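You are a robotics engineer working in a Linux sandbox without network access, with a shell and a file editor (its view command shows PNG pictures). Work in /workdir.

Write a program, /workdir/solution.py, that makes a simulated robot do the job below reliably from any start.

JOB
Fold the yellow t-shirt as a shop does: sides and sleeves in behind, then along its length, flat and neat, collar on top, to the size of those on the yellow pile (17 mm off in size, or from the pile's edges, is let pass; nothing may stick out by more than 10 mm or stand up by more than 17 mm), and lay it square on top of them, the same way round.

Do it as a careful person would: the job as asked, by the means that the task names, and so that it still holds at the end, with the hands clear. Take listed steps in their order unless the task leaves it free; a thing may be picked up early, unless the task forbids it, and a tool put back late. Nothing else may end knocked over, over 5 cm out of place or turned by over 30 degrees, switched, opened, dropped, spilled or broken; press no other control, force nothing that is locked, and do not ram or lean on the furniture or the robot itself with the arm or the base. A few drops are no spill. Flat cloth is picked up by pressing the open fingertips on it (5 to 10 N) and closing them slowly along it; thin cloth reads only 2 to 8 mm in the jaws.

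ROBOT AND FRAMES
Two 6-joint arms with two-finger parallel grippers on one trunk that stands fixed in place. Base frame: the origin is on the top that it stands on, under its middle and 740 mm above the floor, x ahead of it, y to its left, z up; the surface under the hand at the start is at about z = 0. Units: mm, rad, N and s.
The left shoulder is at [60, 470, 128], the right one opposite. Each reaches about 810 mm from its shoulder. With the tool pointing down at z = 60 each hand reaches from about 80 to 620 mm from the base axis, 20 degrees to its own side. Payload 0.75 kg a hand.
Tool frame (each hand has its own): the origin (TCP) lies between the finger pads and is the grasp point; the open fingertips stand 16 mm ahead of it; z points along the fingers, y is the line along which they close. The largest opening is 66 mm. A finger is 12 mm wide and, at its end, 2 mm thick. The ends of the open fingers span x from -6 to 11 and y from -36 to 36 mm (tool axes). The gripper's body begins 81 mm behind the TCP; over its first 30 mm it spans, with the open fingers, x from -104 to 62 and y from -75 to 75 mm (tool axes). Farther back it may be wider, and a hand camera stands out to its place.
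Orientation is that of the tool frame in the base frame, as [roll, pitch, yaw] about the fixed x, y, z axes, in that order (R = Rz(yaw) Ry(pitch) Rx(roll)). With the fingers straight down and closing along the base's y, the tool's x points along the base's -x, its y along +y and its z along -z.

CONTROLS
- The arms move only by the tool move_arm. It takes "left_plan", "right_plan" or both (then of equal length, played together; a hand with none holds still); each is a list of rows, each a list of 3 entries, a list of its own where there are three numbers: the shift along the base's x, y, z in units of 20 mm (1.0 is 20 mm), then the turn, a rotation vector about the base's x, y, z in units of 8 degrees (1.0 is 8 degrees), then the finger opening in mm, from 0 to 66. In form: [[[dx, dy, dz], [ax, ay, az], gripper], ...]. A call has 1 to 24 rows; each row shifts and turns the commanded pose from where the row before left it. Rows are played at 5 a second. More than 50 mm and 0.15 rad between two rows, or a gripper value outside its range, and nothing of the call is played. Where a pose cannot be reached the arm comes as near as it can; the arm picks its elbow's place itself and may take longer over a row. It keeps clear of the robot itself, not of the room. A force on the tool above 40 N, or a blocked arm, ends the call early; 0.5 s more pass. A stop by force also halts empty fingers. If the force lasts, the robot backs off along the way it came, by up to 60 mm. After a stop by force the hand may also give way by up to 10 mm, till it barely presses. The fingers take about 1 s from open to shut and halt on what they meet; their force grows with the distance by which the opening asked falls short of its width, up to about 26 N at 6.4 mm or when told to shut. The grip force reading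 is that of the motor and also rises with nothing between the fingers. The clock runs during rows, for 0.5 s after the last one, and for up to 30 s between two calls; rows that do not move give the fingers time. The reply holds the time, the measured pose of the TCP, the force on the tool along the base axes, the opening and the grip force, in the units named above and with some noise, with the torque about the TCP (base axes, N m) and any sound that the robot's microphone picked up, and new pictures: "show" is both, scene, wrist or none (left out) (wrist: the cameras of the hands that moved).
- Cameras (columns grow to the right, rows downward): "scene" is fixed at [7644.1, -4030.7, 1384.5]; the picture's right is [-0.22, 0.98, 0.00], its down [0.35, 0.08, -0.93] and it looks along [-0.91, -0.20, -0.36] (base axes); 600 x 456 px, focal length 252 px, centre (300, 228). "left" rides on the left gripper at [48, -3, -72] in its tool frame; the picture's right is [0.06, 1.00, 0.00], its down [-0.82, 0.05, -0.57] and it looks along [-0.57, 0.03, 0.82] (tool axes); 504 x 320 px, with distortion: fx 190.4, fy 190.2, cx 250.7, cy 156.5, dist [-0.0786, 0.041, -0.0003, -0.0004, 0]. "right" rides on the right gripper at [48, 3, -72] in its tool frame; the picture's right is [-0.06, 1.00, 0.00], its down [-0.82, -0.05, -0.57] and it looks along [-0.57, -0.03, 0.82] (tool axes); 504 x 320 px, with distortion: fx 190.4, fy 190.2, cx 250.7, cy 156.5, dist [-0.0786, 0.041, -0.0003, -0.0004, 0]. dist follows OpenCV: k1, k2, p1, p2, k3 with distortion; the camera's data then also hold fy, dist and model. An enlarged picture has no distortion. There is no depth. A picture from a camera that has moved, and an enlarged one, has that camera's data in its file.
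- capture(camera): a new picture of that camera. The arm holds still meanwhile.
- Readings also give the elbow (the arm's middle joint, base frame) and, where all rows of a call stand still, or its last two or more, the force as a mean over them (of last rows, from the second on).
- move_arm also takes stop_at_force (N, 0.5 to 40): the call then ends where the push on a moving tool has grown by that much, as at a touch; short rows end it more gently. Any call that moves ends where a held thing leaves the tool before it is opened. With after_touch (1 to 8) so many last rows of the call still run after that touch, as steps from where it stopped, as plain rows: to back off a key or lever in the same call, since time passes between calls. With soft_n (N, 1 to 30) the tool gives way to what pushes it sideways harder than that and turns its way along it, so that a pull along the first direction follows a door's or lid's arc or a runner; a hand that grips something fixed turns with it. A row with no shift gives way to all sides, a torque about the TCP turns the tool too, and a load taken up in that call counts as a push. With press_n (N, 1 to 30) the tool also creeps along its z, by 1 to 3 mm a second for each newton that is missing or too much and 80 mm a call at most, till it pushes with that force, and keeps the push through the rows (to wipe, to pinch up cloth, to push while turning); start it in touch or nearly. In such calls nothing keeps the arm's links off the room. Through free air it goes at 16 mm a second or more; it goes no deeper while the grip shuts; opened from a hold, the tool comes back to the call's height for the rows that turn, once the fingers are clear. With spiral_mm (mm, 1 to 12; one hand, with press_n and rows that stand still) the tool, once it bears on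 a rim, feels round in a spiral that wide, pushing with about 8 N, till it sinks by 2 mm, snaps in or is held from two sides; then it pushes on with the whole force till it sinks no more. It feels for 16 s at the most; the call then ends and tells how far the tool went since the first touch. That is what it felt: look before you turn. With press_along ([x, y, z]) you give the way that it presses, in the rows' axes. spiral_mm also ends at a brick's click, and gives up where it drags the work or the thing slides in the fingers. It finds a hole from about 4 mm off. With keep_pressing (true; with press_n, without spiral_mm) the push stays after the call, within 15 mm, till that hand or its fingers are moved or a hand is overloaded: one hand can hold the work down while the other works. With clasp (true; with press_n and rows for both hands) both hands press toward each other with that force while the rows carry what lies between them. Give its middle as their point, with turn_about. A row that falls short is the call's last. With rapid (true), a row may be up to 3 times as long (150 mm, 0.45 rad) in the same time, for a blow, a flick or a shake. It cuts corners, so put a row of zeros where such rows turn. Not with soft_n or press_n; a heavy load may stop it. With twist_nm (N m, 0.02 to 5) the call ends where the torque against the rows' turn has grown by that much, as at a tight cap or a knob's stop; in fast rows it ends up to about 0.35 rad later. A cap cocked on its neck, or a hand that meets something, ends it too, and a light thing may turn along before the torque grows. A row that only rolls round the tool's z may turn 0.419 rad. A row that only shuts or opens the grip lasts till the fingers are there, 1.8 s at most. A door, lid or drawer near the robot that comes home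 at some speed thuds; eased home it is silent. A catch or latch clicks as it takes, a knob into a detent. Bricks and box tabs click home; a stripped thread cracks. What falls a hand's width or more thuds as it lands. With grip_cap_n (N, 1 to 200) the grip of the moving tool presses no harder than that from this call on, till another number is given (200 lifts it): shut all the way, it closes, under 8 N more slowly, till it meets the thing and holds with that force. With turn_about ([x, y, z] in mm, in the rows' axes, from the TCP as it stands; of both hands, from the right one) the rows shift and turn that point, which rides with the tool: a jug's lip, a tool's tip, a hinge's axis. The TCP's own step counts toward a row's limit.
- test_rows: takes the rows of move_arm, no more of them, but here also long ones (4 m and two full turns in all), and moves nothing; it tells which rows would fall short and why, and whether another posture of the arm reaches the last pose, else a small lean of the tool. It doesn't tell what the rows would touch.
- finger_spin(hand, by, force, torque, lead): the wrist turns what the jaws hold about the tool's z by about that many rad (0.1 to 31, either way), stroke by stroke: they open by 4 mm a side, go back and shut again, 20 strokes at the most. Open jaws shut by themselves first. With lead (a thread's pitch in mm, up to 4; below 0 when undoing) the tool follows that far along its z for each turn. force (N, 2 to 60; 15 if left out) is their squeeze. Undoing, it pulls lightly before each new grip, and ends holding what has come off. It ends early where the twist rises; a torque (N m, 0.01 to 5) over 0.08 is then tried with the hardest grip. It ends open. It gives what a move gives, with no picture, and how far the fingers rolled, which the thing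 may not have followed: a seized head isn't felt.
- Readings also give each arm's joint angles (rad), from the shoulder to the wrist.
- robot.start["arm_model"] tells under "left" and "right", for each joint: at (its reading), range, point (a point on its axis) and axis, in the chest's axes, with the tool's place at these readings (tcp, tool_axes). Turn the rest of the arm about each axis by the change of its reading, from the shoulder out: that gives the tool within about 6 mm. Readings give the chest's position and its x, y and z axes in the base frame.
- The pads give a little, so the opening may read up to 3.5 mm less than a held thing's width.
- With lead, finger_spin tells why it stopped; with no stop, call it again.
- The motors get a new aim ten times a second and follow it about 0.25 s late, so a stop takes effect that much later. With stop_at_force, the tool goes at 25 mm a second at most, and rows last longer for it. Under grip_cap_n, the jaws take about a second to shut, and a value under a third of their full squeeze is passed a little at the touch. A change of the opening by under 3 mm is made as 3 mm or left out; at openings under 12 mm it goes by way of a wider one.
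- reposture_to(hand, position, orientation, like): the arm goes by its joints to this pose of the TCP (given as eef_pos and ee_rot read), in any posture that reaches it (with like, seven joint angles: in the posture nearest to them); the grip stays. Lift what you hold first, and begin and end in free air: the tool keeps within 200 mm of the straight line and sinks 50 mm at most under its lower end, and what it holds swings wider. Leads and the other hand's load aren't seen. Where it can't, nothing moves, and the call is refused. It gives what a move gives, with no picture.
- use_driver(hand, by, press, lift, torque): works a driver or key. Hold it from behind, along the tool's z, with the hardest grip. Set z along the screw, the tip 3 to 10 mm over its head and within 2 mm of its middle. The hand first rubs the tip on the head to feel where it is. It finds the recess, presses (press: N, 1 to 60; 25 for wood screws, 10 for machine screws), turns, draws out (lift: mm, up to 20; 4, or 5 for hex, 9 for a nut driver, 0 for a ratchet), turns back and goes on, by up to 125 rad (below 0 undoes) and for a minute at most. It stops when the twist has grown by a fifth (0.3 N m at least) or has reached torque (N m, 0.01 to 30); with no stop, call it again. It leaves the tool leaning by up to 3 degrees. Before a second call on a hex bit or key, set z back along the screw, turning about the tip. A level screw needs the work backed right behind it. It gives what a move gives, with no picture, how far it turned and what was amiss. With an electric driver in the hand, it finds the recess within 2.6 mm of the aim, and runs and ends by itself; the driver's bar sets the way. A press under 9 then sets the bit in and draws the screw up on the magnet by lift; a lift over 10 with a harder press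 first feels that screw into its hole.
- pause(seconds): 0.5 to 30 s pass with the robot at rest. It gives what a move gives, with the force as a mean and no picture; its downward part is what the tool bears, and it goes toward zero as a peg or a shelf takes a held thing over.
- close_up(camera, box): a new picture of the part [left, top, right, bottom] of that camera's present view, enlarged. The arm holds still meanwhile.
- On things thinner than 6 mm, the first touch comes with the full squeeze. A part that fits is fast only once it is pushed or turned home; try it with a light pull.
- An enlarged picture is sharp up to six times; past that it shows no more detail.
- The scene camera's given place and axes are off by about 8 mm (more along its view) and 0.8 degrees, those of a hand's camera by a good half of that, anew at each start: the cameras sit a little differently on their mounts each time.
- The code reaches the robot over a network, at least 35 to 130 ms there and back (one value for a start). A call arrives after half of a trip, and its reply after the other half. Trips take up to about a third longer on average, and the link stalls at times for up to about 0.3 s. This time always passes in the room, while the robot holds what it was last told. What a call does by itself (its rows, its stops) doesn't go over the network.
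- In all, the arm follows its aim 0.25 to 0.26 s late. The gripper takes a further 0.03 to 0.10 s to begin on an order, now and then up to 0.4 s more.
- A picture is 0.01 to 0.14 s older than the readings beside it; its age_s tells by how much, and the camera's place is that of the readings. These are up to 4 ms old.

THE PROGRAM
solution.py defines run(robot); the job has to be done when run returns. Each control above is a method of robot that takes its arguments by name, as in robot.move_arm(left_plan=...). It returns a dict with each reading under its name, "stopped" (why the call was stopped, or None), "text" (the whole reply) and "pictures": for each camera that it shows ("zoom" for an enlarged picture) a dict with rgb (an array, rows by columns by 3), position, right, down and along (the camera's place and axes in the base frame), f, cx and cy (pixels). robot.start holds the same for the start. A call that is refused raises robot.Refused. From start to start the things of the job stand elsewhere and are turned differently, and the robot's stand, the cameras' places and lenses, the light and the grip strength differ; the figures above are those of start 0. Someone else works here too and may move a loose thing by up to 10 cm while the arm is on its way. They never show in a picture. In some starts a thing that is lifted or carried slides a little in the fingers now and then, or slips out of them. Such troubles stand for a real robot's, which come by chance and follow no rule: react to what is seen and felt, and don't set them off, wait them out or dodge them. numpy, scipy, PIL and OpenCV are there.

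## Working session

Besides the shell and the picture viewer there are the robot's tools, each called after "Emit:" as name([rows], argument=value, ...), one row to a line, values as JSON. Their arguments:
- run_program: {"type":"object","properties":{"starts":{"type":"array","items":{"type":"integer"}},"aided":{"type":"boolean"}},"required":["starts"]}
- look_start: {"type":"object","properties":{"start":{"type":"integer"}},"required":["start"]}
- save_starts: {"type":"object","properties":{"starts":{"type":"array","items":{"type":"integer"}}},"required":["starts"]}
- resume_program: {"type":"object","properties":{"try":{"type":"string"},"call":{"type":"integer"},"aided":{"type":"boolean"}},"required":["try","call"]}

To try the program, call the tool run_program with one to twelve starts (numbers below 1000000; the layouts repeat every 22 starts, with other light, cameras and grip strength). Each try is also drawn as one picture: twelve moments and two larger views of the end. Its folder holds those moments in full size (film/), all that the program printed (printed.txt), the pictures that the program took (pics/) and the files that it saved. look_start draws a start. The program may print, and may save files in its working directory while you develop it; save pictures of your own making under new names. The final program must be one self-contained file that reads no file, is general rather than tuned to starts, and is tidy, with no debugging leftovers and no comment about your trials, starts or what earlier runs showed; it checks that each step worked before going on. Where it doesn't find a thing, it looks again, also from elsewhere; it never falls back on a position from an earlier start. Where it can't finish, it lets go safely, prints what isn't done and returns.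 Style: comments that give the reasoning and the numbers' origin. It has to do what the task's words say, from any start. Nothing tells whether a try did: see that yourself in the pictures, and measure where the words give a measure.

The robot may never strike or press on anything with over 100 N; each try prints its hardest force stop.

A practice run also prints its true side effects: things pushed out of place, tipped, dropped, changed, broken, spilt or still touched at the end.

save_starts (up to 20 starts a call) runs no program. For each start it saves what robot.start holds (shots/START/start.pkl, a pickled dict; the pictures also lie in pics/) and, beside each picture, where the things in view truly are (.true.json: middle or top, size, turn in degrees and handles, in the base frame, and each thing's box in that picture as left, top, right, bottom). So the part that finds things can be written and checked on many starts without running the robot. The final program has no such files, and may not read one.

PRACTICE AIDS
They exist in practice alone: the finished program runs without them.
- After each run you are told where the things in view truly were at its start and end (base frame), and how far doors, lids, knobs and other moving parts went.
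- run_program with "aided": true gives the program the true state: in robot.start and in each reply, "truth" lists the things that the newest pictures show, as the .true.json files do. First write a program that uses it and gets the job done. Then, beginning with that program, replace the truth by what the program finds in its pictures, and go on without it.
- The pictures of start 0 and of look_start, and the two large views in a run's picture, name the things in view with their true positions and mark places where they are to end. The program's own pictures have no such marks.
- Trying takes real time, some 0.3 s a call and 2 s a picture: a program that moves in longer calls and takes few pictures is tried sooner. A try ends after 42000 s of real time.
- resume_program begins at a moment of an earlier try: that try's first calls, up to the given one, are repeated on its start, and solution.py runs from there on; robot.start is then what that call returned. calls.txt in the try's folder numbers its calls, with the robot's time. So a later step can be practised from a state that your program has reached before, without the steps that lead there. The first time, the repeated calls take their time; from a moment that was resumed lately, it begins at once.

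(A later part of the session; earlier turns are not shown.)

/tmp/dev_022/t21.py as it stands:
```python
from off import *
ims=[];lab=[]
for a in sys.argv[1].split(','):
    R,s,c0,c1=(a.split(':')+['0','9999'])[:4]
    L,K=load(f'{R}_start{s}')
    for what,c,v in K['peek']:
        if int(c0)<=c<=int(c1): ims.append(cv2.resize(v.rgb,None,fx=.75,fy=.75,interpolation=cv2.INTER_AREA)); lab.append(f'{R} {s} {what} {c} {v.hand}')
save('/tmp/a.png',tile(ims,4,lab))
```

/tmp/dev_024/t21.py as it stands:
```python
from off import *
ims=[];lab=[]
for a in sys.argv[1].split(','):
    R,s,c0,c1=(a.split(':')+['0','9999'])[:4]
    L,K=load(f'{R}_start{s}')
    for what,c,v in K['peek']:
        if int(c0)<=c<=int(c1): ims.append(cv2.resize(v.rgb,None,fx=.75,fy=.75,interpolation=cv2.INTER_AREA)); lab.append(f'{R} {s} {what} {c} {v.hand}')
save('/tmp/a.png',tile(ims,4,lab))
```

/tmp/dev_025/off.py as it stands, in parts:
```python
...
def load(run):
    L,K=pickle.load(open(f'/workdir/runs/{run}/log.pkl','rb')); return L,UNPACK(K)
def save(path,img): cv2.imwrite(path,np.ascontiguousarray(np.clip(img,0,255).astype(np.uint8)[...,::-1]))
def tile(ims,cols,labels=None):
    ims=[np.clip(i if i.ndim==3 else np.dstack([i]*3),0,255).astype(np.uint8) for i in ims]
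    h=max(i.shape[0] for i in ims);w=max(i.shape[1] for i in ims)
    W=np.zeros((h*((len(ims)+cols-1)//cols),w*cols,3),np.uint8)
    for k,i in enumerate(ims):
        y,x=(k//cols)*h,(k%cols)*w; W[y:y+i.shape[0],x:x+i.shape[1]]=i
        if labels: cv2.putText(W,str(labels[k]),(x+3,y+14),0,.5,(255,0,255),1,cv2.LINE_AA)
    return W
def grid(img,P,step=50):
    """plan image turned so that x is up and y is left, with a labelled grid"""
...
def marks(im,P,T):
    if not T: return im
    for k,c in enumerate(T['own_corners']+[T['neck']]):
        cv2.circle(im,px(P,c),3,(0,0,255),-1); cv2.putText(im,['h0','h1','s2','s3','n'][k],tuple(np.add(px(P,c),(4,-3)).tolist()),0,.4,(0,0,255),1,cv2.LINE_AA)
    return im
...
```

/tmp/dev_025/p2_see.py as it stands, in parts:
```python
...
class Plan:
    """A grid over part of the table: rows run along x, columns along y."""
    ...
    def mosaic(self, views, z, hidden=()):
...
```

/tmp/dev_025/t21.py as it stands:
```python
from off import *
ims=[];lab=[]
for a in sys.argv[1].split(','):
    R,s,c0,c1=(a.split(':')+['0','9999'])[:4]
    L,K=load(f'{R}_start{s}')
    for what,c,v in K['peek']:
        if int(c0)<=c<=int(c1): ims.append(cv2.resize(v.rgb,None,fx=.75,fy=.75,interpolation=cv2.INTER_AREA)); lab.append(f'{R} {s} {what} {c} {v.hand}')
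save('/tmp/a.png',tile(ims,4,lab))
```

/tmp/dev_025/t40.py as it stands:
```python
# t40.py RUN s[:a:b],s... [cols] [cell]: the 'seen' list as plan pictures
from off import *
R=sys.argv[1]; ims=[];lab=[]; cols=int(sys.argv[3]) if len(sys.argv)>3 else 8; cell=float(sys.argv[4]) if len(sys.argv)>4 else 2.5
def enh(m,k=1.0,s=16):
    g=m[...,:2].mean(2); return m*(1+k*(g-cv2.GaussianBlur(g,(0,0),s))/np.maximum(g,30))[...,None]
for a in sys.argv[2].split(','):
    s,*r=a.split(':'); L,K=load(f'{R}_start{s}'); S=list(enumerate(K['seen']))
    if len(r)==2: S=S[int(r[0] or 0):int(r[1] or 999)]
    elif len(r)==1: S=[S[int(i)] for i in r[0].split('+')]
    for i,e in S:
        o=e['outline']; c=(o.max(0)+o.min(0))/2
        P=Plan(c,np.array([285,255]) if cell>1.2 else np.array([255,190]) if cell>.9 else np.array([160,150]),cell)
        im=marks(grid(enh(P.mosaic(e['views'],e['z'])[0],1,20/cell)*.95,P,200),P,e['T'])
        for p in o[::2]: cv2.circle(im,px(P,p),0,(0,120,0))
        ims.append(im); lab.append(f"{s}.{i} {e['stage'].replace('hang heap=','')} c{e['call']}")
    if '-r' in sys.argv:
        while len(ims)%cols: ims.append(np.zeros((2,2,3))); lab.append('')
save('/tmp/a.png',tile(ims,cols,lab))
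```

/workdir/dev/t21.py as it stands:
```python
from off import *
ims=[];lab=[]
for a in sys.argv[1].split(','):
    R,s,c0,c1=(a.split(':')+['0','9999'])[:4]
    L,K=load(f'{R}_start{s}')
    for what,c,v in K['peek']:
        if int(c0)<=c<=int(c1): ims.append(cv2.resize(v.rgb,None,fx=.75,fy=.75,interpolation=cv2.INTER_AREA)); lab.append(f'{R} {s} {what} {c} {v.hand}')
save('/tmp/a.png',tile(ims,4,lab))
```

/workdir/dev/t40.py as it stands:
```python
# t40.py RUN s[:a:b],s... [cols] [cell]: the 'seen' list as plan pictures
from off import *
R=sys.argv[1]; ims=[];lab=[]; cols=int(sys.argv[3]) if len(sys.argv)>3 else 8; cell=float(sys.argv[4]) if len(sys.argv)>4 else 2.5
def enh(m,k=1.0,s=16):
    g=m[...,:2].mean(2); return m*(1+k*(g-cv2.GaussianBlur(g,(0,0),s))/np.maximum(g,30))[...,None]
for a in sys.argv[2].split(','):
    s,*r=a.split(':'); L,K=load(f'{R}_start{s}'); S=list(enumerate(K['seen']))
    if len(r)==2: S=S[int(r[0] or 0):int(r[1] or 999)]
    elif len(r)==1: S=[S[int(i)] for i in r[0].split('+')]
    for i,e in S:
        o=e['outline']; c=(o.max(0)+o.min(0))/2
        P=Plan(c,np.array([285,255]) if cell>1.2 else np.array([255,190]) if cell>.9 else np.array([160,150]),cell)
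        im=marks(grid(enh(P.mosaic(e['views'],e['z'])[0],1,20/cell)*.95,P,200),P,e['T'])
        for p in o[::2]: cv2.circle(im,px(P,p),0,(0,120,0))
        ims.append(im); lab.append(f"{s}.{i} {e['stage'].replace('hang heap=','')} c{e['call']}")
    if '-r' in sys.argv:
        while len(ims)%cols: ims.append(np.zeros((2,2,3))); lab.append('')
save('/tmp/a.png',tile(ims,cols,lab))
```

View /tmp/a.png

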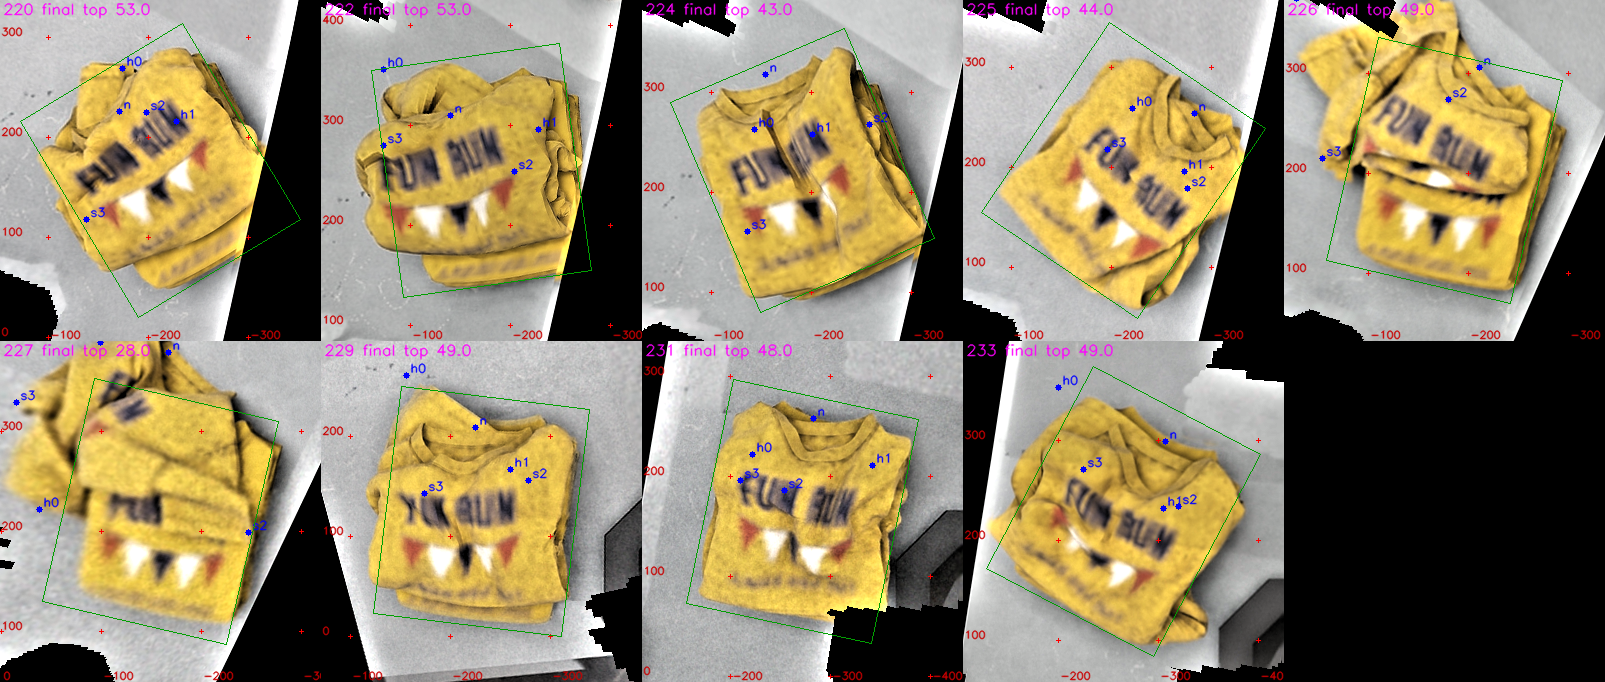

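```bash
cd /workdir/dev; cat > t46.py <<'EOF'
# t46.py RUN s,...: first strip, last strip, packet indices for t40
from off import *
R=sys.argv[1]; out=[[],[],[],[]]
for s in sys.argv[2].split(','):
    st=[l.split()[2] for l in open(f'/workdir/runs/{R}_start{s}/log.txt') if l.startswith('seen')]
    last=lambda *n: max([i for i,x in enumerate(st) if x in n],default=None)
    for o,i in zip(out,(last('hang'),last('side'),last('side','smooth'),last('length'))):
        if i is not None: o.append(f'{s}:{i}')
print(','.join(out['flat side strip packet'.split().index(sys.argv[3])]))
EOF
S=220,222,224,225,226,227,229,231,233; python3 t40.py 029 $(python3 t46.py 029 $S side),$(python3 t46.py 029 $S strip) 9 2.6; cp /tmp/a.png /tmp/b.png;  python3 t40.py 029 $(python3 t46.py 029 $S packet) 5 .89; for s in ${S//,/ }; do echo "## $s"; grep "^packet\|^held at\|^hang" ../runs/029_start$s/log.txt | sed 's/\.0//g' | cut -c1-250 | sed -n '1,2p;5p'; done
```

```text
## 220
held at end [3.2, 3.5] {'left': array([46.86, 74.45]), 'right': array([ 38.85, -743])}
packet [116.52 1781] -0.16940228953391212 258.15809750948205 491.81239802123696 233.6543005117549 [201. 198. 198. 197. 204. 205. 201. 192. 178. 168. 173.]
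hang ([[270, -174, 73], [217, -214, 101], [226, -195, 78], [136, -175, 141]], [[175, -96, 103], [88, -168, 115], [170, -325, 83], [266, -256, 92]], [226, -172, 72], [172, -209, 101]) [6.4, 2.8]
## 222
held at end [3.9, 4.2] {'left': array([47.62, 781]), 'right': array([ 45.7 , -71.59])}
packet [114.31 200.25] -0.2674759533058355 272.17197130457333 505.18139465375316 2330942334917983 [173. 175. 179. 182. 183. 185. 182. 179. 177. 170. 160.]
hang ([[355, -72, 43], [294, -223, 97], [260, -194, 120], [277, -63, 58]], [[202, -87, 97], [207, -260, 85], [326, -253, 85], [355, -64, 38]], [311, -148, 68], [259, -159, 99]) [3.4, 3]
## 224
held at end [3.9, 4.1] {'left': array([55.72, 81.29]), 'right': array([ 51.1 , -81.25])}
packet [109.87 192.76] -0.25112914941026826 263.46435952197913 491.20354862310285 227.7391891011237 [189. 190. 188. 188. 190. 188. 190. 184. 178. 157.]
hang ([[257, -149, 96], [256, -196, 112], [257, -228, 169], [171, -163, 146]], [[273, -87, 117], [110, -148, 130], [181, -304, 138], [331, -244, 121]], [314, -155, 79], [214, -197, 124]) [6.4, 6]
## 225
held at end [3.4, 4.2] {'left': array([45.86, 67.66]), 'right': array([ 44.56, -71.9 ])}
packet [155.58 2184] -0.4019216694172737 276.4937517952201 506.21335139567674 229.71959960045666 [150. 197. 198. 197. 196. 197. 191. 191. 194. 195.]
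hang ([[257, -223, 99], [204, -260, 125], [200, -249, 156], [212, -205, 108]], [[184, -110, 139], [75, -208, 121], [176, -318, 149], [307, -226, 126]], [247, -278, 88], [183, -214, 124]) [6.8, 4.9]
## 226
held at end [3.2, 4.6] {'left': array([42.26, 75.84]), 'right': array([ 43.77, -75.11])}
packet [142.66 186.12] -0.24242530697046905 2484781930787428 485.753776544798 237.7059572369237 [186. 192. 192. 190. 208. 213. 207. 198. 183. 180. 149.]
hang ([[374, -28, 10], [400, -98, 17], [280, -185, 78], [208, -114, 156]], [[365, 22, 3], [186, -64, 91], [201, -250, 94], [425, -137, 8]], [306, -211, 64], [272, -131, 72]) [2, 1.2]
## 227
held at end [3, 3] {'left': array([46.97, 79.74]), 'right': array([ 41.15, -75.45])}
packet [1551 208.46] -0.30685105712637983 269.8160276928504 501061014445941 231.19007375174368 [181. 189. 195. 205. 239. 247. 231. 213. 189. 179. 168.]
hang ([[237, -73, 157], [380, -100, 21], [204, -214, 160], [328, -39, 100]], [[233, 7, 56], [189, -211, 158], [357, -216, 21], [405, -43, 16]], [378, -171, 4], [305, -85, 59]) [2.1, 2.3]
## 229
held at end [2.2, 3.1] {'left': array([58.74, 74.63]), 'right': array([ 432, -72.35])}
packet [131.99 146.75] -0.24987328960679883 246.1563015828916 470.8664550569224 224.71015347403082 [192. 196. 190. 184. 184. 183. 183. 184. 186. 191.]
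hang ([[258, -152, 8], [167, -261, 98], [157, -271, 123], [143, -179, 72]], [[100, -126, 80], [54, -310, 122], [193, -324, 134], [253, -144, 10]], [204, -224, 69], [132, -219, 107]) [3.6, 7.3]
## 231
held at end [2.4, 3.4] {'left': array([53.79, 75.36]), 'right': array([ 47.24, -72.12])}
packet [140.74 126.  ] -0.27699657202641886 244.68969866044847 465.67064854569026 220.98094988524178 [189. 199. 199. 200. 202. 204. 204. 193. 185. 182.]
hang ([[219, -229, 129], [208, -338, 92], [191, -260, 123], [194, -232, 147]], [[93, -178, 121], [82, -347, 121], [247, -364, 102], [239, -190, 114]], [258, -283, 74], [164, -268, 121]) [3.1, 2.7]
## 233
held at end [2.4, 5] {'left': array([56.64, 78.62]), 'right': array([ 39.59, -78.84])}
packet [1427 124.98] -0.22848571789336147 271.3032624700525 485.7331082422463 214.4298457721938 [218. 216. 200. 192. 187. 187. 188. 192. 189. 179.]
hang ([[348, -194, 33], [242, -299, 119], [243, -310, 121], [270, -225, 78]], [[211, -148, 102], [117, -329, 146], [295, -353, 106], [348, -194, 33]], [297, -305, 82], [227, -259, 113]) [3.2, 7.6]
```

View /tmp/b.png

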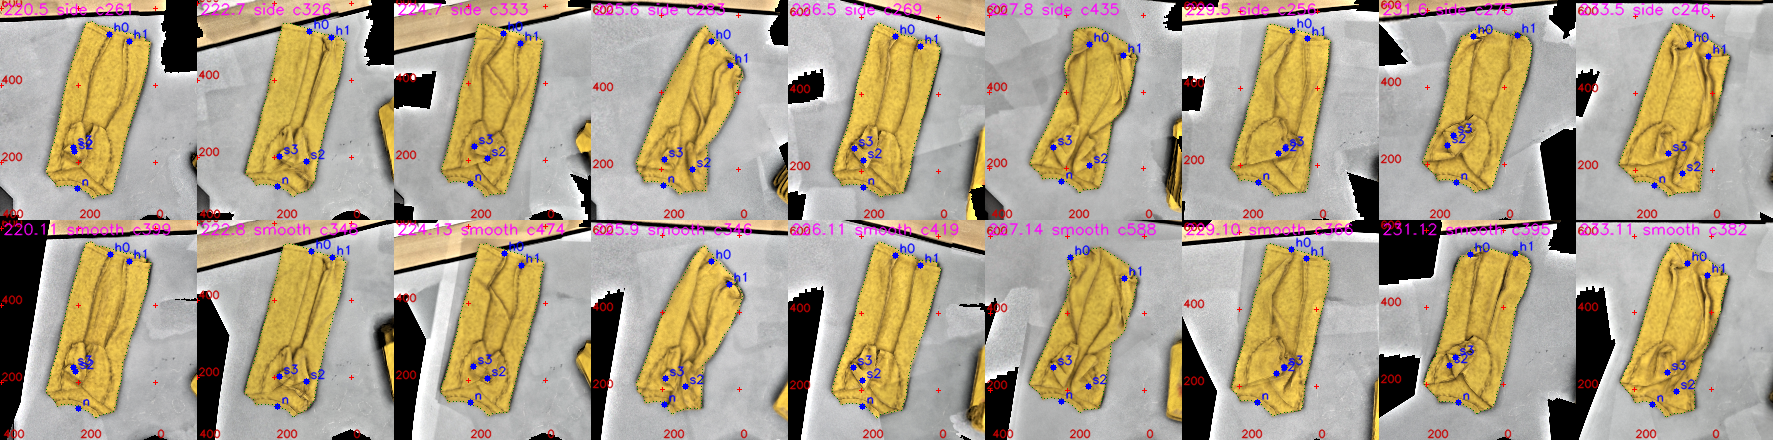

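View /tmp/a.png

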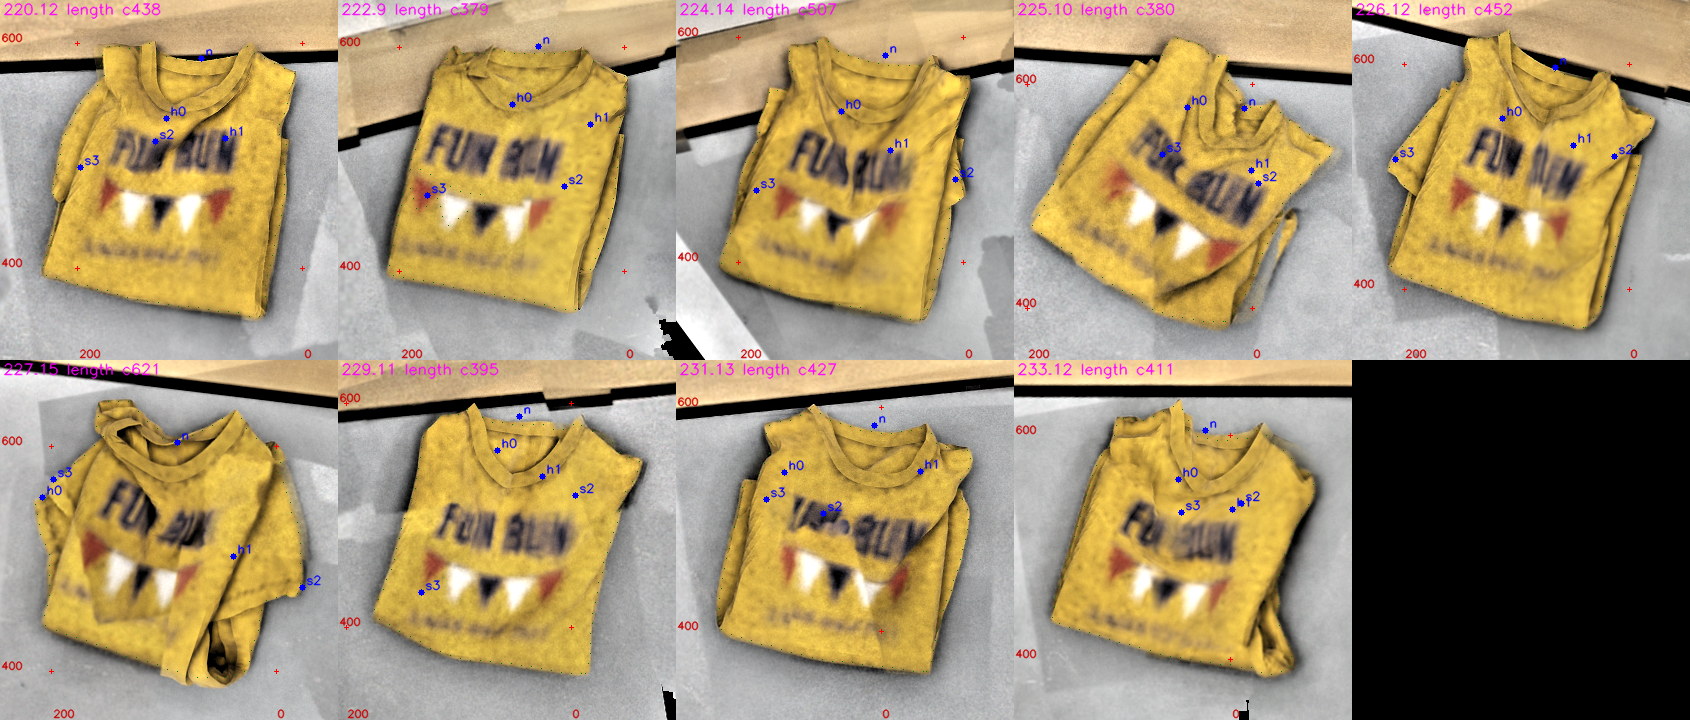

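```bash
cd /workdir/runs; ls | cut -c1-3 | uniq -c | tr '\n' ' '; for d in 02[0-8]_*; do n=$(grep -c "^pile top\|^patted" $d/log.txt 2>/dev/null); [ "$n" != "0" ] && echo "$d $(head -30 $d/log.txt | grep -m1 "^[0-9]* {" | cut -c1-3) $(grep -m1 '^packet' $d/log.txt | cut -c1-70) $(grep -m1 '^hang' $d/log.txt | grep -o '\[[0-9.]*, [0-9.]*\]$') $(grep -m1 '^pile top' $d/log.txt | sed 's/\.0//g' | cut -c1-170)"; done
```

```text
      1 006       4 007       6 009      12 010      12 011      11 012      11 013      12 014       1 015      12 016      12 017      12 018       1 019       1 020       1 021       1 022       1 023      12 024      12 025       1 026       1 027       1 028      12 029 022_start13  packet [ 244.04 -105.04] [452.95 106.83] [208.91 211.86] [6.3, 4.1] pile top 100 local [[-87, 107], [-87, -106], [105, -79], [108, 81]] own [[108, 29], [101, -46], [36, -49], [-35, -8]] neck [961  6.88] centre [-2.82  5.3 ]
023_start21    
025_start10    
025_start18    
026_start1    
027_start16    
028_start11    head: cannot open '023_start21/log.txt' for reading: No such file or directory
grep: 023_start21/log.txt: No such file or directory
grep: 023_start21/log.txt: No such file or directory
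grep: 023_start21/log.txt: No such file or directory
head: cannot open '025_start10/log.txt' for reading: No such file or directory
grep: 025_start10/log.txt: No such file or directory
grep: 025_start10/log.txt: No such file or directory
grep: 025_start10/log.txt: No such file or directory
head: cannot open '025_start18/log.txt' for reading: No such file or directory
grep: 025_start18/log.txt: No such file or directory
grep: 025_start18/log.txt: No such file or directory
grep: 025_start18/log.txt: No such file or directory
head: cannot open '026_start1/log.txt' for reading: No such file or directory
grep: 026_start1/log.txt: No such file or directory
grep: 026_start1/log.txt: No such file or directory
grep: 026_start1/log.txt: No such file or directory
head: cannot open '027_start16/log.txt' for reading: No such file or directory
grep: 027_start16/log.txt: No such file or directory
grep: 027_start16/log.txt: No such file or directory
grep: 027_start16/log.txt: No such file or directory
head: cannot open '028_start11/log.txt' for reading: No such file or directory
grep: 028_start11/log.txt: No such file or directory
grep: 028_start11/log.txt: No such file or directory
grep: 028_start11/log.txt: No such file or directory
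```

```bash
cd /workdir/runs; for d in 01[4-9]_* 02[0-4]_*; do [ -f $d/log.txt ] || continue; grep -q "^carry" $d/log.txt && echo "$d $(grep -m1 '^packet' $d/log.txt | tr -s ' '| cut -c1-60) $(grep -m1 '^carry' $d/log.txt | tr -s ' '| cut -c17-40) $(grep -m1 '^hang' $d/log.txt | grep -o '\[[0-9.]*, [0-9.]*\]$') $(grep -m1 '^pile top' $d/log.txt | sed 's/\.0//g' | cut -c1-130)"; done 2>/dev/null
```

```text
016_start101 packet [[ -14.19 -127.04] 0.47] [342.93 77.56 6. 1  
016_start123 packet [[ 11.59 -123.34] 2.57] [540.77 -33.71 6.   
016_start13 packet [[ 1.18 -111.38] 51] [366.17 97.19 6. 1.3  
016_start145 packet [[ 0.99 -96.6 ] 54] [363.63 78.01 6. 1.3  
016_start167 packet [[ -3.8 -109.2 ] .75] [352.33 76.92 6. 1.  
016_start189 packet [[ -1.21 -100.92] 9.55] [321.8 5.83 6. 0.6  
016_start211 packet [[ 3.48 -103.64] 86] [355.96 90.01 6. 1.4  
016_start233 packet [[ -0.63 -112.81] .04] [356.22 74.74 6. 1.  
016_start255 packet [[ -0.26 -101.52] 1.26] [342.94 14.41 6. 0  
016_start35 packet [[ 8.01 -102.84] 2 ] [346.42 91.31 6. 1.3  
016_start57 packet [[ 5.55 -106.93] 4.53] [549.68 -14.73 6.   
016_start79 packet [[ -16.09 -132.95] 3.37] [359.54 91.11 6. 1  
017_start101 packet [ 3.3 -96.64] [216.18 96.11] [212.88 192.75] (array([191.54, -68. ]), [6.5, 7.2] 
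017_start123 packet [ -0.31 -94.92] [229. 94.92] [229.31 189.84] (array([194.97, -68. ]), [7.4, 6.7] 
017_start13 packet [ -4.01 -128.45] [212.06 135.99] [216.07 264.44] (array([ 29.17, -68. ]), [3.8, 3.4] 
017_start145 packet [ -1.29 -107.08] [433. 106.66] [434.29 213.74] (array([ 24.16, -68. ]), [1.2, 1.6] 
017_start167 packet [ -3.17 -100.95] [423.05 101.62] [426.22 202.58] (array([ 35.66, -68. ]), [0.0, 4.4] 
017_start189 packet [ 4.42 -96.07] [418.05 96.72] [413.63 192.79] (array([ 50.15, -68. ]), [0.0, 3.1] 
017_start211 packet [ -5.14 -106.79] [421.06 103.45] [426.2 210.24] (array([388.03, -68. ]), [5.9, 3.5] 
017_start233 packet [232.79 -98.22] [444.09 98.49] [211.3 196.71] (array([394.18, -68. ]), [3.4, 3.6] 
017_start255 packet [ -4.47 -105.06] [424.98 98.19] [429.45 203.25] (array([374.53, -68. ]), [6.2, 6.5] 
017_start35 packet [ -1.19 -103.76] [214.94 103.98] [216.13 207.74] (array([ 43.75, -68. ]), [1.8, 3.9] 
017_start57 packet [ 4.39 -104.68] [226.88 112.76] [222.49 217.44] (array([ 61.6, -68. ]),  [4.6, 3.8] 
017_start79 packet [ 4.24 -113.66] [218.09 122.44] [213.85 236.1 ] (array([197.43, -68. ]), [3.2, 4.0] 
018_start101 packet [ 3.6 -99.35] [435.98 104.75] [432.38 204.1 ] array([375.98, 72.59]),  [4.6, 2.3] pile top 83 local [[-128, 109], [-132, -158], [180, -72], [166, 90]] own [[158, -1], [150, -24], [-133, -138], [-147, -23]] neck [
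018_start123 packet [ -7.9 -102.56] [428.31 103.9 ] [436.21 206.46] array([368.31, 78.65]),  [1.9, 4.4] pile top 85 local [[-141, 161], [-135, -152], [172, -98], [166, 97]] own [[151, 55], [168, -73], [-120, -140], [-156, 96]] neck [-
018_start13 packet [ -42.66 -110.03] [393.52 100.81] [436.19 210.83] array([333.52, 77.69]),  [2.4, 2.1] pile top 90 local [[-132, 117], [-124, -127], [180, -65], [148, 91]] own [[153, 13], [164, -35], [-125, -122], [-158, 4]] neck [-1
018_start145 packet [ 4.04 -104.03] [436.72 100.27] [432.68 204.3 ] array([376.72, 61.79]),  [3.9, 1.8] pile top 86 local [[-132, 91], [-159, -137], [175, -72], [170, 86]] own [[165, 22], [148, -13], [-131, -55], [-147, 8]] neck [-165
018_start167 packet [ -4.02 -98.84] [422.56 104.86] [426.58 203.7 ] array([362.56, 59.33]),  [3.3, 2.2] pile top 89 local [[-126, 122], [-138, -154], [185, -58], [168, 99]] own [[184, 35], [153, -16], [-123, -141], [-137, 110]] neck [
018_start189 packet [ -2.41 -107.95] [215.19 106.43] [217.6 214.38] (array([ 52.87, -76. ]), [3.4, 7.0] pile top 109 local [[-64, 101], [-55, -122], [122, -76], [132, 76]] own [[104, 33], [90, -61], [28, -23], [-43, -4]] neck [94.77  
018_start211 packet [ -2.91 -103.21] [215.68 102.91] [218.59 206.12] (array([ 65.8 , -75.02]) [3.3, 3.3] pile top 113 local [[-61, 91], [-65, -113], [120, -66], [138, 71]] own [[116, 30], [76, -71], [18, -23], [-41, -7]] neck [84.28 -7
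018_start233 packet [ 10.69 -99.14] [439.56 98.22] [428.87 197.37] (array([388.6 , -73.75]) [2.8, 4.2] pile top 89 local [[-158, 81], [-168, -114], [161, -88], [149, 87]] own [[148, 27], [153, -35], [-159, -53], [-150, 15]] neck [-17
018_start255 packet [ 4.46 -105.06] [435.22 98.81] [430.76 203.87] (array([382.53, -75.6 ]) [6.0, 3.0] 
018_start35 packet [ -0.62 -96.72] [431.53 95.83] [432.15 192.56] array([371.53, 74.15]),  [2.1, 2.1] pile top 80 local [[-134, 155], [-165, -145], [126, -107], [147, 88]] own [[142, 46], [136, -25], [-155, -128], [-76, 120]] neck [
018_start57 packet [ 225.61 -101.17] [479.75 103.87] [254.14 205.04] array([419.75, 69.33]),  [3.2, 2.3] pile top 125 local [[-153, 87], [-63, -104], [71, -67], [74, 167]] own [[63, 166], [-33, 57], [73, -55], [-43, -53]] neck [-37.84 
018_start79 packet [ -2.24 -101.22] [428.56 101.25] [430.8 202.47] array([368.56, 67.1 ]),  [3.6, 2.8] pile top 89 local [[-129, 80], [-140, -110], [169, -80], [173, 88]] own [[179, 34], [144, -15], [-144, -94], [-144, 26]] neck [-14
022_start13 packet [ 244.04 -105.04] [452.95 106.83] [208.91 211.86] array([406.02, 72.1 ]),  [6.3, 4.1] pile top 100 local [[-87, 107], [-87, -106], [105, -79], [108, 81]] own [[108, 29], [101, -46], [36, -49], [-35, -8]] neck [961  6
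```

```bash
cd /workdir/dev; cat > /tmp/v1.py <<'EOF'
import sys; sys.path.insert(0,'/workdir/dev')
from off import *
ims=[];lab=[]
rs=['017_start101','017_start123','017_start35','017_start57','018_start189','018_start211']
def enh(m,k=1.0,s=16):
    g=m[...,:2].mean(2); return m*(1+k*(g-cv2.GaussianBlur(g,(0,0),s))/np.maximum(g,30))[...,None]
D={r:load(r) for r in rs}
print(list(D[rs[0]][1]))
for key in ('half','pile'):
  for r in rs:
    L,K=D[r]
    if key not in K: ims.append(np.zeros((2,2,3))); lab.append(''); continue
    T=K.get(key+'_T'); P=Plan(T['centre'],np.array([165,150]),1.05)
    ims.append(marks(grid(enh(P.mosaic(K[key][:4],15 if key=='half' else 80)[0]),P,100),P,T)); lab.append(f"{r} {T['top_z']}")
save('/tmp/a.png',tile(ims,6,lab))
EOF
python3 /tmp/v1.py; grep -h "^hang" ../runs/017_start101/log.txt ../runs/017_start123/log.txt ../runs/018_start189/log.txt ../runs/018_start211/log.txt | sed 's/\.0//g'
```

```text
hang {'name': 'yellow t-shirt', 'centre': [348, -327, 201], 'corners': [[397, -248, 258], [255, -336, 105], [293, -407, 286], [454, -287, 131]], 'top_z': 298, 'own_corners': [[396, -292, 79], [300, -365, 98], [291, -377, 148], [338, -347, 189]], 'lies_open': 0.11, 'neck': [379, -325, 99]} [6.5, 7.2]
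hang {'name': 'yellow t-shirt', 'centre': [350, -326, 205], 'corners': [[378, -230, 272], [257, -353, 143], [337, -413, 100], [432, -268, 110]], 'top_z': 306, 'own_corners': [[374, -289, 122], [293, -364, 143], [340, -352, 113], [353, -334, 195]], 'lies_open': 0.12, 'neck': [388, -322, 84]} [7.4, 6.7]
hang [[127, -158, 274], [105, -266, 282], [95, -220, 226], [115, -208, 152]] [103, -188, 295] [126, -215, 199] [3.4, 7]
hang [[133, -153, 274], [102, -273, 273], [125, -235, 225], [127, -208, 155]] [99, -184, 286] [131, -223, 194] [3.3, 3.3]Traceback (most recent call last):
  File "/tmp/v1.py", line 7, in <module>
    D={r:load(r) for r in rs}
         ~~~~^^^
  File "/workdir/dev/off.py", line 18, in load
    L,K=pickle.load(open(f'/workdir/runs/{run}/log.pkl','rb')); return L,UNPACK(K)
                    ~~~~^^^^^^^^^^^^^^^^^^^^^^^^^^^^^^^^^^^^^
FileNotFoundError: [Errno 2] No such file or directory: '/workdir/runs/017_start101/log.pkl'
```

View /tmp/a.png

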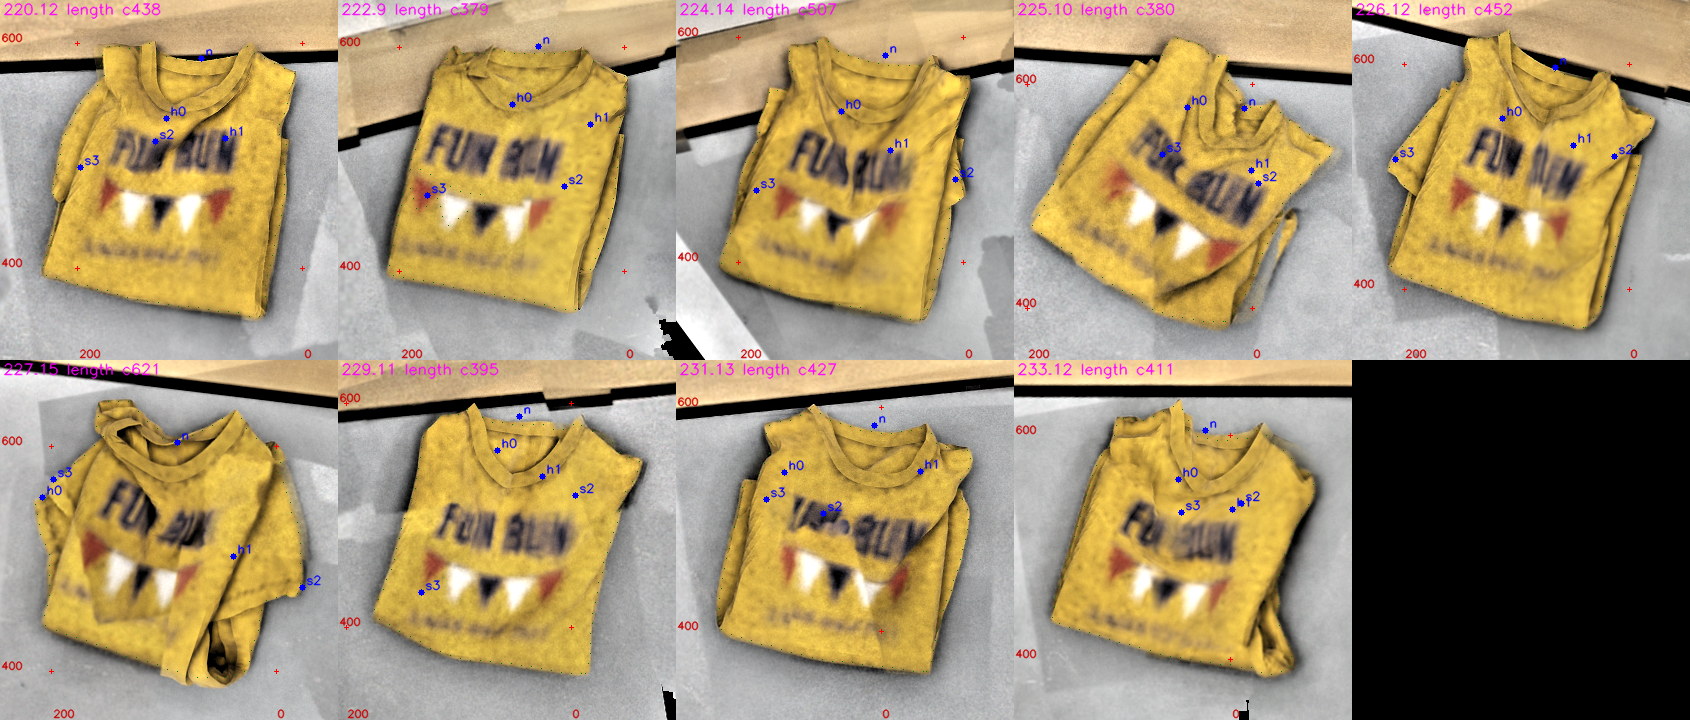

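```bash
cd /workdir/runs; ls 017_start101 017_start123 018_start189 018_start211 | head -40; for r in 017_start101 017_start123 017_start57; do tail -4 $r/log.txt | grep -v "^#" | sed 's/\.0//g' | cut -c1-330; done; df -h /workdir | tail -1; cd ../dev; sed -i "s/^rs=.*/rs=['018_start189','018_start211']/; s/tile(ims,6/tile(ims,4/" /tmp/v1.py; python3 /tmp/v1.py
```

```text
017_start101:
calls.txt
film.png
log.txt
printed.txt
solution.py

017_start123:
calls.txt
film.png
log.txt
printed.txt
solution.py

018_start189:
calls.txt
film
film.png
log.pkl
log.txt
pics
printed.txt
solution.py

018_start211:
calls.txt
film
film.png
log.pkl
log.txt
pics
printed.txt
solution.py
 [  98.92 -109.36]
 [ 107.18   96.63]] neck [112.14 -29.85] centre [ -2.84 -11.7 ]
 [220.63 -57.1 ]
 [1902 111.23]] neck [181.53   3.65] centre [150.95  104]
 [  97.23  -95.53]
 [  69.21   76.44]] neck [ 60.56 -24.43] centre [-30.43 -17.31]
/dev/vda        252G  6.4G   75G   8% /
['survey', 'peek', 'one', 'one_T', 'two0', 'two0_T', 'two1', 'two1_T', 'spy', 'side0', 'side0_T', 'side1', 'side1_T', 'side2', 'side2_T', 'smooth0', 'smooth0_T', 'smooth1', 'smooth1_T', 'smooth2', 'smooth2_T', 'half', 'half_T', 'packet', 'packet_T', 'hang', 'low', 'pile', 'pile_T', 'patted', 'patted_T']
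```

```bash
cd /workdir/runs; python3 -c "
import cv2,numpy as np
a=cv2.imread('/tmp/a.png'); b=cv2.imread('017_start101/film.png'); print(a.shape,b.shape)
b=b[int(b.shape[0]*.55):]; b=cv2.resize(b,(a.shape[1],int(b.shape[0]*a.shape[1]/b.shape[1])),interpolation=cv2.INTER_AREA)
cv2.imwrite('/tmp/b.png',np.vstack([a,b]))"; tail -8 017_start101/log.txt | grep -v "^#" | cut -c1-200
```

```text
(315, 1144, 3) (1000, 1280, 3)
on pile [[-112.6  -113.93]
 [ 110.97   97.04]]
nudged local [[ -79.07   84.81]
 [-104.12  -93.87]
 [  98.92 -109.36]
 [ 107.18   96.63]] neck [112.14 -29.85] centre [ -2.84 -11.7 ]
```

View /tmp/b.png

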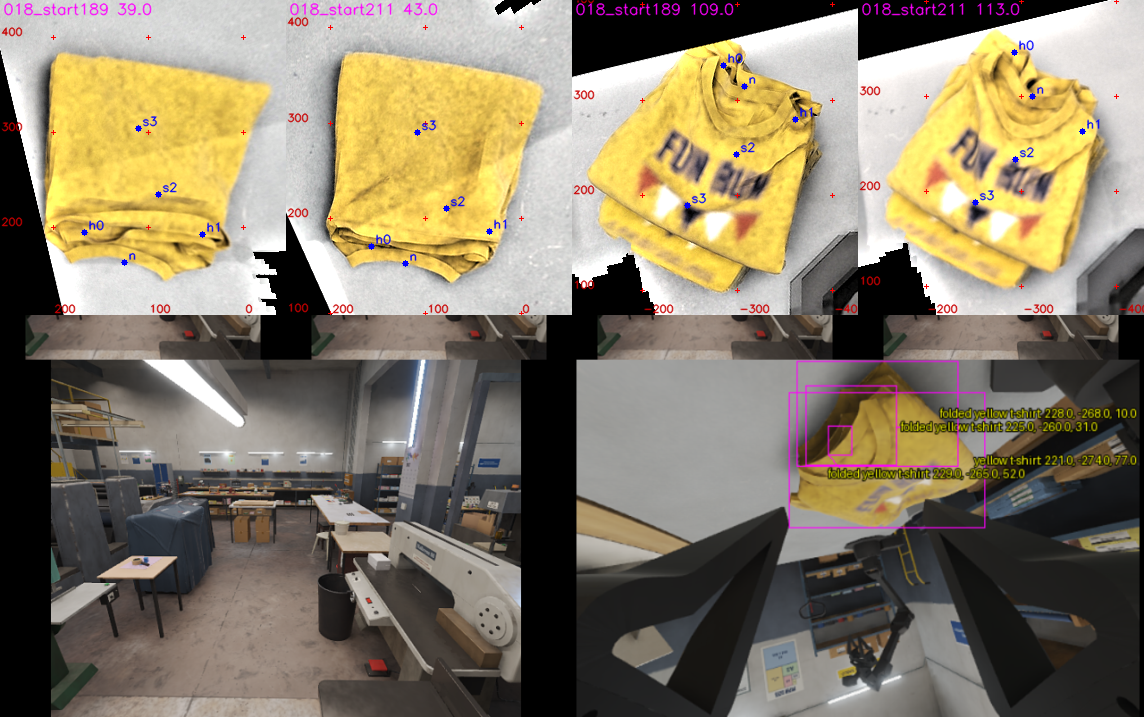

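```bash
cd /workdir/dev; for s in 226 220 231; do echo "## $s"; grep "^room\|  smooth\|  turn" ../runs/029_start$s/log.txt | tr -s ' ' | sed 's/np.float64//g' | tail -14 | cut -c1-170; grep -A5 "  smooth" ../runs/029_start$s/log.txt | grep "^#" | head -4 | tr -s ' '| cut -c1-120; grep "^pinched" ../runs/029_start$s/log.txt | tail -1; done; python3 t21.py 029:222:380:9999,029:229:396:9999,029:224:508:9999,029:231:428:9999
```

```text
## 226
 turn [('left', 1, 388, 126, 52)]
room [147.16 201.18] -17.2 [88 88 89 87 85 86 88 92 94 95 94 94 95] [105 105 105 100 98 98 97 96 95 94 93 92 90]
 smooth right -1 70.0 105 24
room [89 90 90 89 87 87 89 92 94 95 94 94 95] [98 98 97 95 95 96 96 97 95 93 92 91 90]
 smooth right -1 178.33333333333334 96 15
room [89 90 90 88 87 87 89 92 95 95 94 95 95] [102 101 99 94 92 93 93 95 95 94 92 91 91]
 smooth right -1 107.5 98 13
room [89 90 90 89 87 87 89 92 95 95 94 95 95] [98 99 95 92 89 93 93 95 94 93 93 92 91]
 smooth left 1 285.0 95 15
room [89 90 90 89 87 87 88 90 92 92 91 92 93] [98 99 95 92 89 93 93 95 95 94 93 92 92]
 smooth right -1 179.7058823529412 92 9
room [89 90 90 89 87 87 88 90 92 93 91 92 93] [100 101 97 94 89 92 92 95 94 94 93 92 92]
 smooth right -1 153.1818181818182 90 6
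room [89 90 90 89 87 86 88 90 92 92 91 92 92] [102 102 98 94 90 91 92 95 95 94 93 92 92]
#270 t=203.3 wall=1163 rapid |l n=8 [198.9 345.6 393.8] e=[ 2. -5. 3.] w=66.1 Fz=12.1
#271 t=205.6 wall=1166 rapid |r n=9 [185.2 79.4 101.3] e=[ 2. -1. -2.] w=66.1 Fz=6.0
#272 t=206.8 wall=1168 |r n=3 [188.1 96.9 41. ] e=[-0. -0. 2.] w=66.1 Fz=-0.9
#273 t=209.4 wall=1196 rapid |r n=10 [198.6 116.9 96.9] e=[ 3. -3. -7.] w=66.1 Fz=-3.1
pinched {'left': ([514.4, 187.3, -1.6], 2.0, 2.3), 'right': ([475.9, 23.0, -0.9], 1.7, 0.1)}
## 220
 turn [('left', 1, 137, 174, 6)]
room [125.17 210.38] -15.9 [86 86 87 87 89 91 95 96 97 97 97 95 93] [96 95 97 94 93 93 93 94 95 96 96 94 90]
 smooth left 1 270.0 97 18
room [87 87 88 87 87 89 91 92 94 94 94 94 93] [96 95 97 94 93 93 93 94 95 97 96 95 90]
 smooth right -1 250.2941176470588 94 14
room [87 87 88 87 88 89 91 92 94 95 94 94 94] [98 96 97 94 92 91 92 94 95 95 94 94 89]
 smooth right -1 187.27272727272728 92 9
room [88 87 88 87 88 89 91 92 94 95 94 94 94] [99 97 97 94 90 89 90 92 93 93 93 93 88]
 smooth right -1 148.84615384615384 92 7
room [87 87 88 87 87 89 91 92 94 94 94 94 94] [99 96 96 94 90 91 90 92 93 93 93 93 88]
 smooth right -1 170.83333333333334 90 7
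room [87 87 88 87 87 89 91 92 94 94 94 94 94] [99 96 96 93 90 90 90 92 93 93 93 92 88]
 smooth right -1 175.0 90 6
room [87 87 88 87 88 90 91 93 94 95 94 94 94] [99 96 95 93 88 89 88 90 92 92 93 92 88]
#262 t=220.1 wall=1269 rapid |r n=8 [ 181.1 -328.6 394.2] e=[2. 5. 1.] w=66.0 Fz=9.3
#263 t=223.3 wall=1272 rapid |l n=13 [413. 229.6 98.9] e=[ 2. 0. -3.] w=66.0 Fz=1.6
#264 t=224.6 wall=1274 |l n=3 [407.3 213. 38.5] e=[ 1. 0. -0.] w=66.0 Fz=4.9
#265 t=227.0 wall=1292 |l n=9 [401. 193.5 98.2] e=[-0. -1. -6.] w=66.0 Fz=-8.7
pinched {'left': ([497.3, 189.0, 3.4], 7.2, 1.7), 'right': ([475.4, 34.5, 4.1], 6.3, -0.9)}
## 231
 turn [('left', 1, 387, 126, 52)]
room [139.71 121.95] -14.6 [104 103 100 93 90 90 90 90 95 99 97 91 78] [ 87 89 90 91 93 96 97 97 98 100 101 100 97]
 smooth left 1 96.66666666666667 100 16
room [ 95 95 92 86 84 86 89 92 97 100 96 92 79] [ 91 93 94 95 97 99 100 100 99 101 101 101 98]
 smooth right -1 265.0 99 21
room [ 95 94 91 85 84 87 89 92 97 100 96 92 79] [93 94 95 94 95 93 90 89 87 88 93 95 95]
 smooth left 1 300.0 100 20
room [95 95 92 86 84 86 87 90 95 96 96 91 77] [93 94 95 95 95 95 92 90 89 89 94 96 96]
 smooth left 1 271.6666666666667 94 13
room [97 96 93 87 85 85 86 88 92 94 95 92 79] [93 94 95 95 96 96 93 92 91 91 97 99 98]
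 smooth right -1 273.57142857142856 91 10
room [97 96 94 87 85 85 86 88 92 94 95 92 79] [94 94 95 95 95 95 92 90 88 88 96 98 98]
 smooth right -1 267.63157894736844 89 6
room [97 96 93 87 85 85 86 88 92 94 95 92 79] [94 94 96 95 96 95 92 90 87 89 95 98 98]
#276 t=239.3 wall=1398 rapid |r n=8 [ 211.7 -354.8 393.3] e=[7. 6. 3.] w=66.0 Fz=8.6
#277 t=242.1 wall=1401 rapid |l n=11 [261.1 196.7 100.5] e=[3. 3. 1.] w=66.0 Fz=5.5
#278 t=243.3 wall=1403 |l n=3 [255. 177.1 41.6] e=[1. 0. 3.] w=66.0 Fz=5.7
#279 t=245.7 wall=1422 |l n=9 [246.1 156.2 104.2] e=[-4. -5. 0.] w=66.0 Fz=-6.7
pinched {'left': ([504.0, 107.5, 4.0], 7.1, 3.5), 'right': ([458.7, -43.5, 2.2], 3.1, 2.1)}
```

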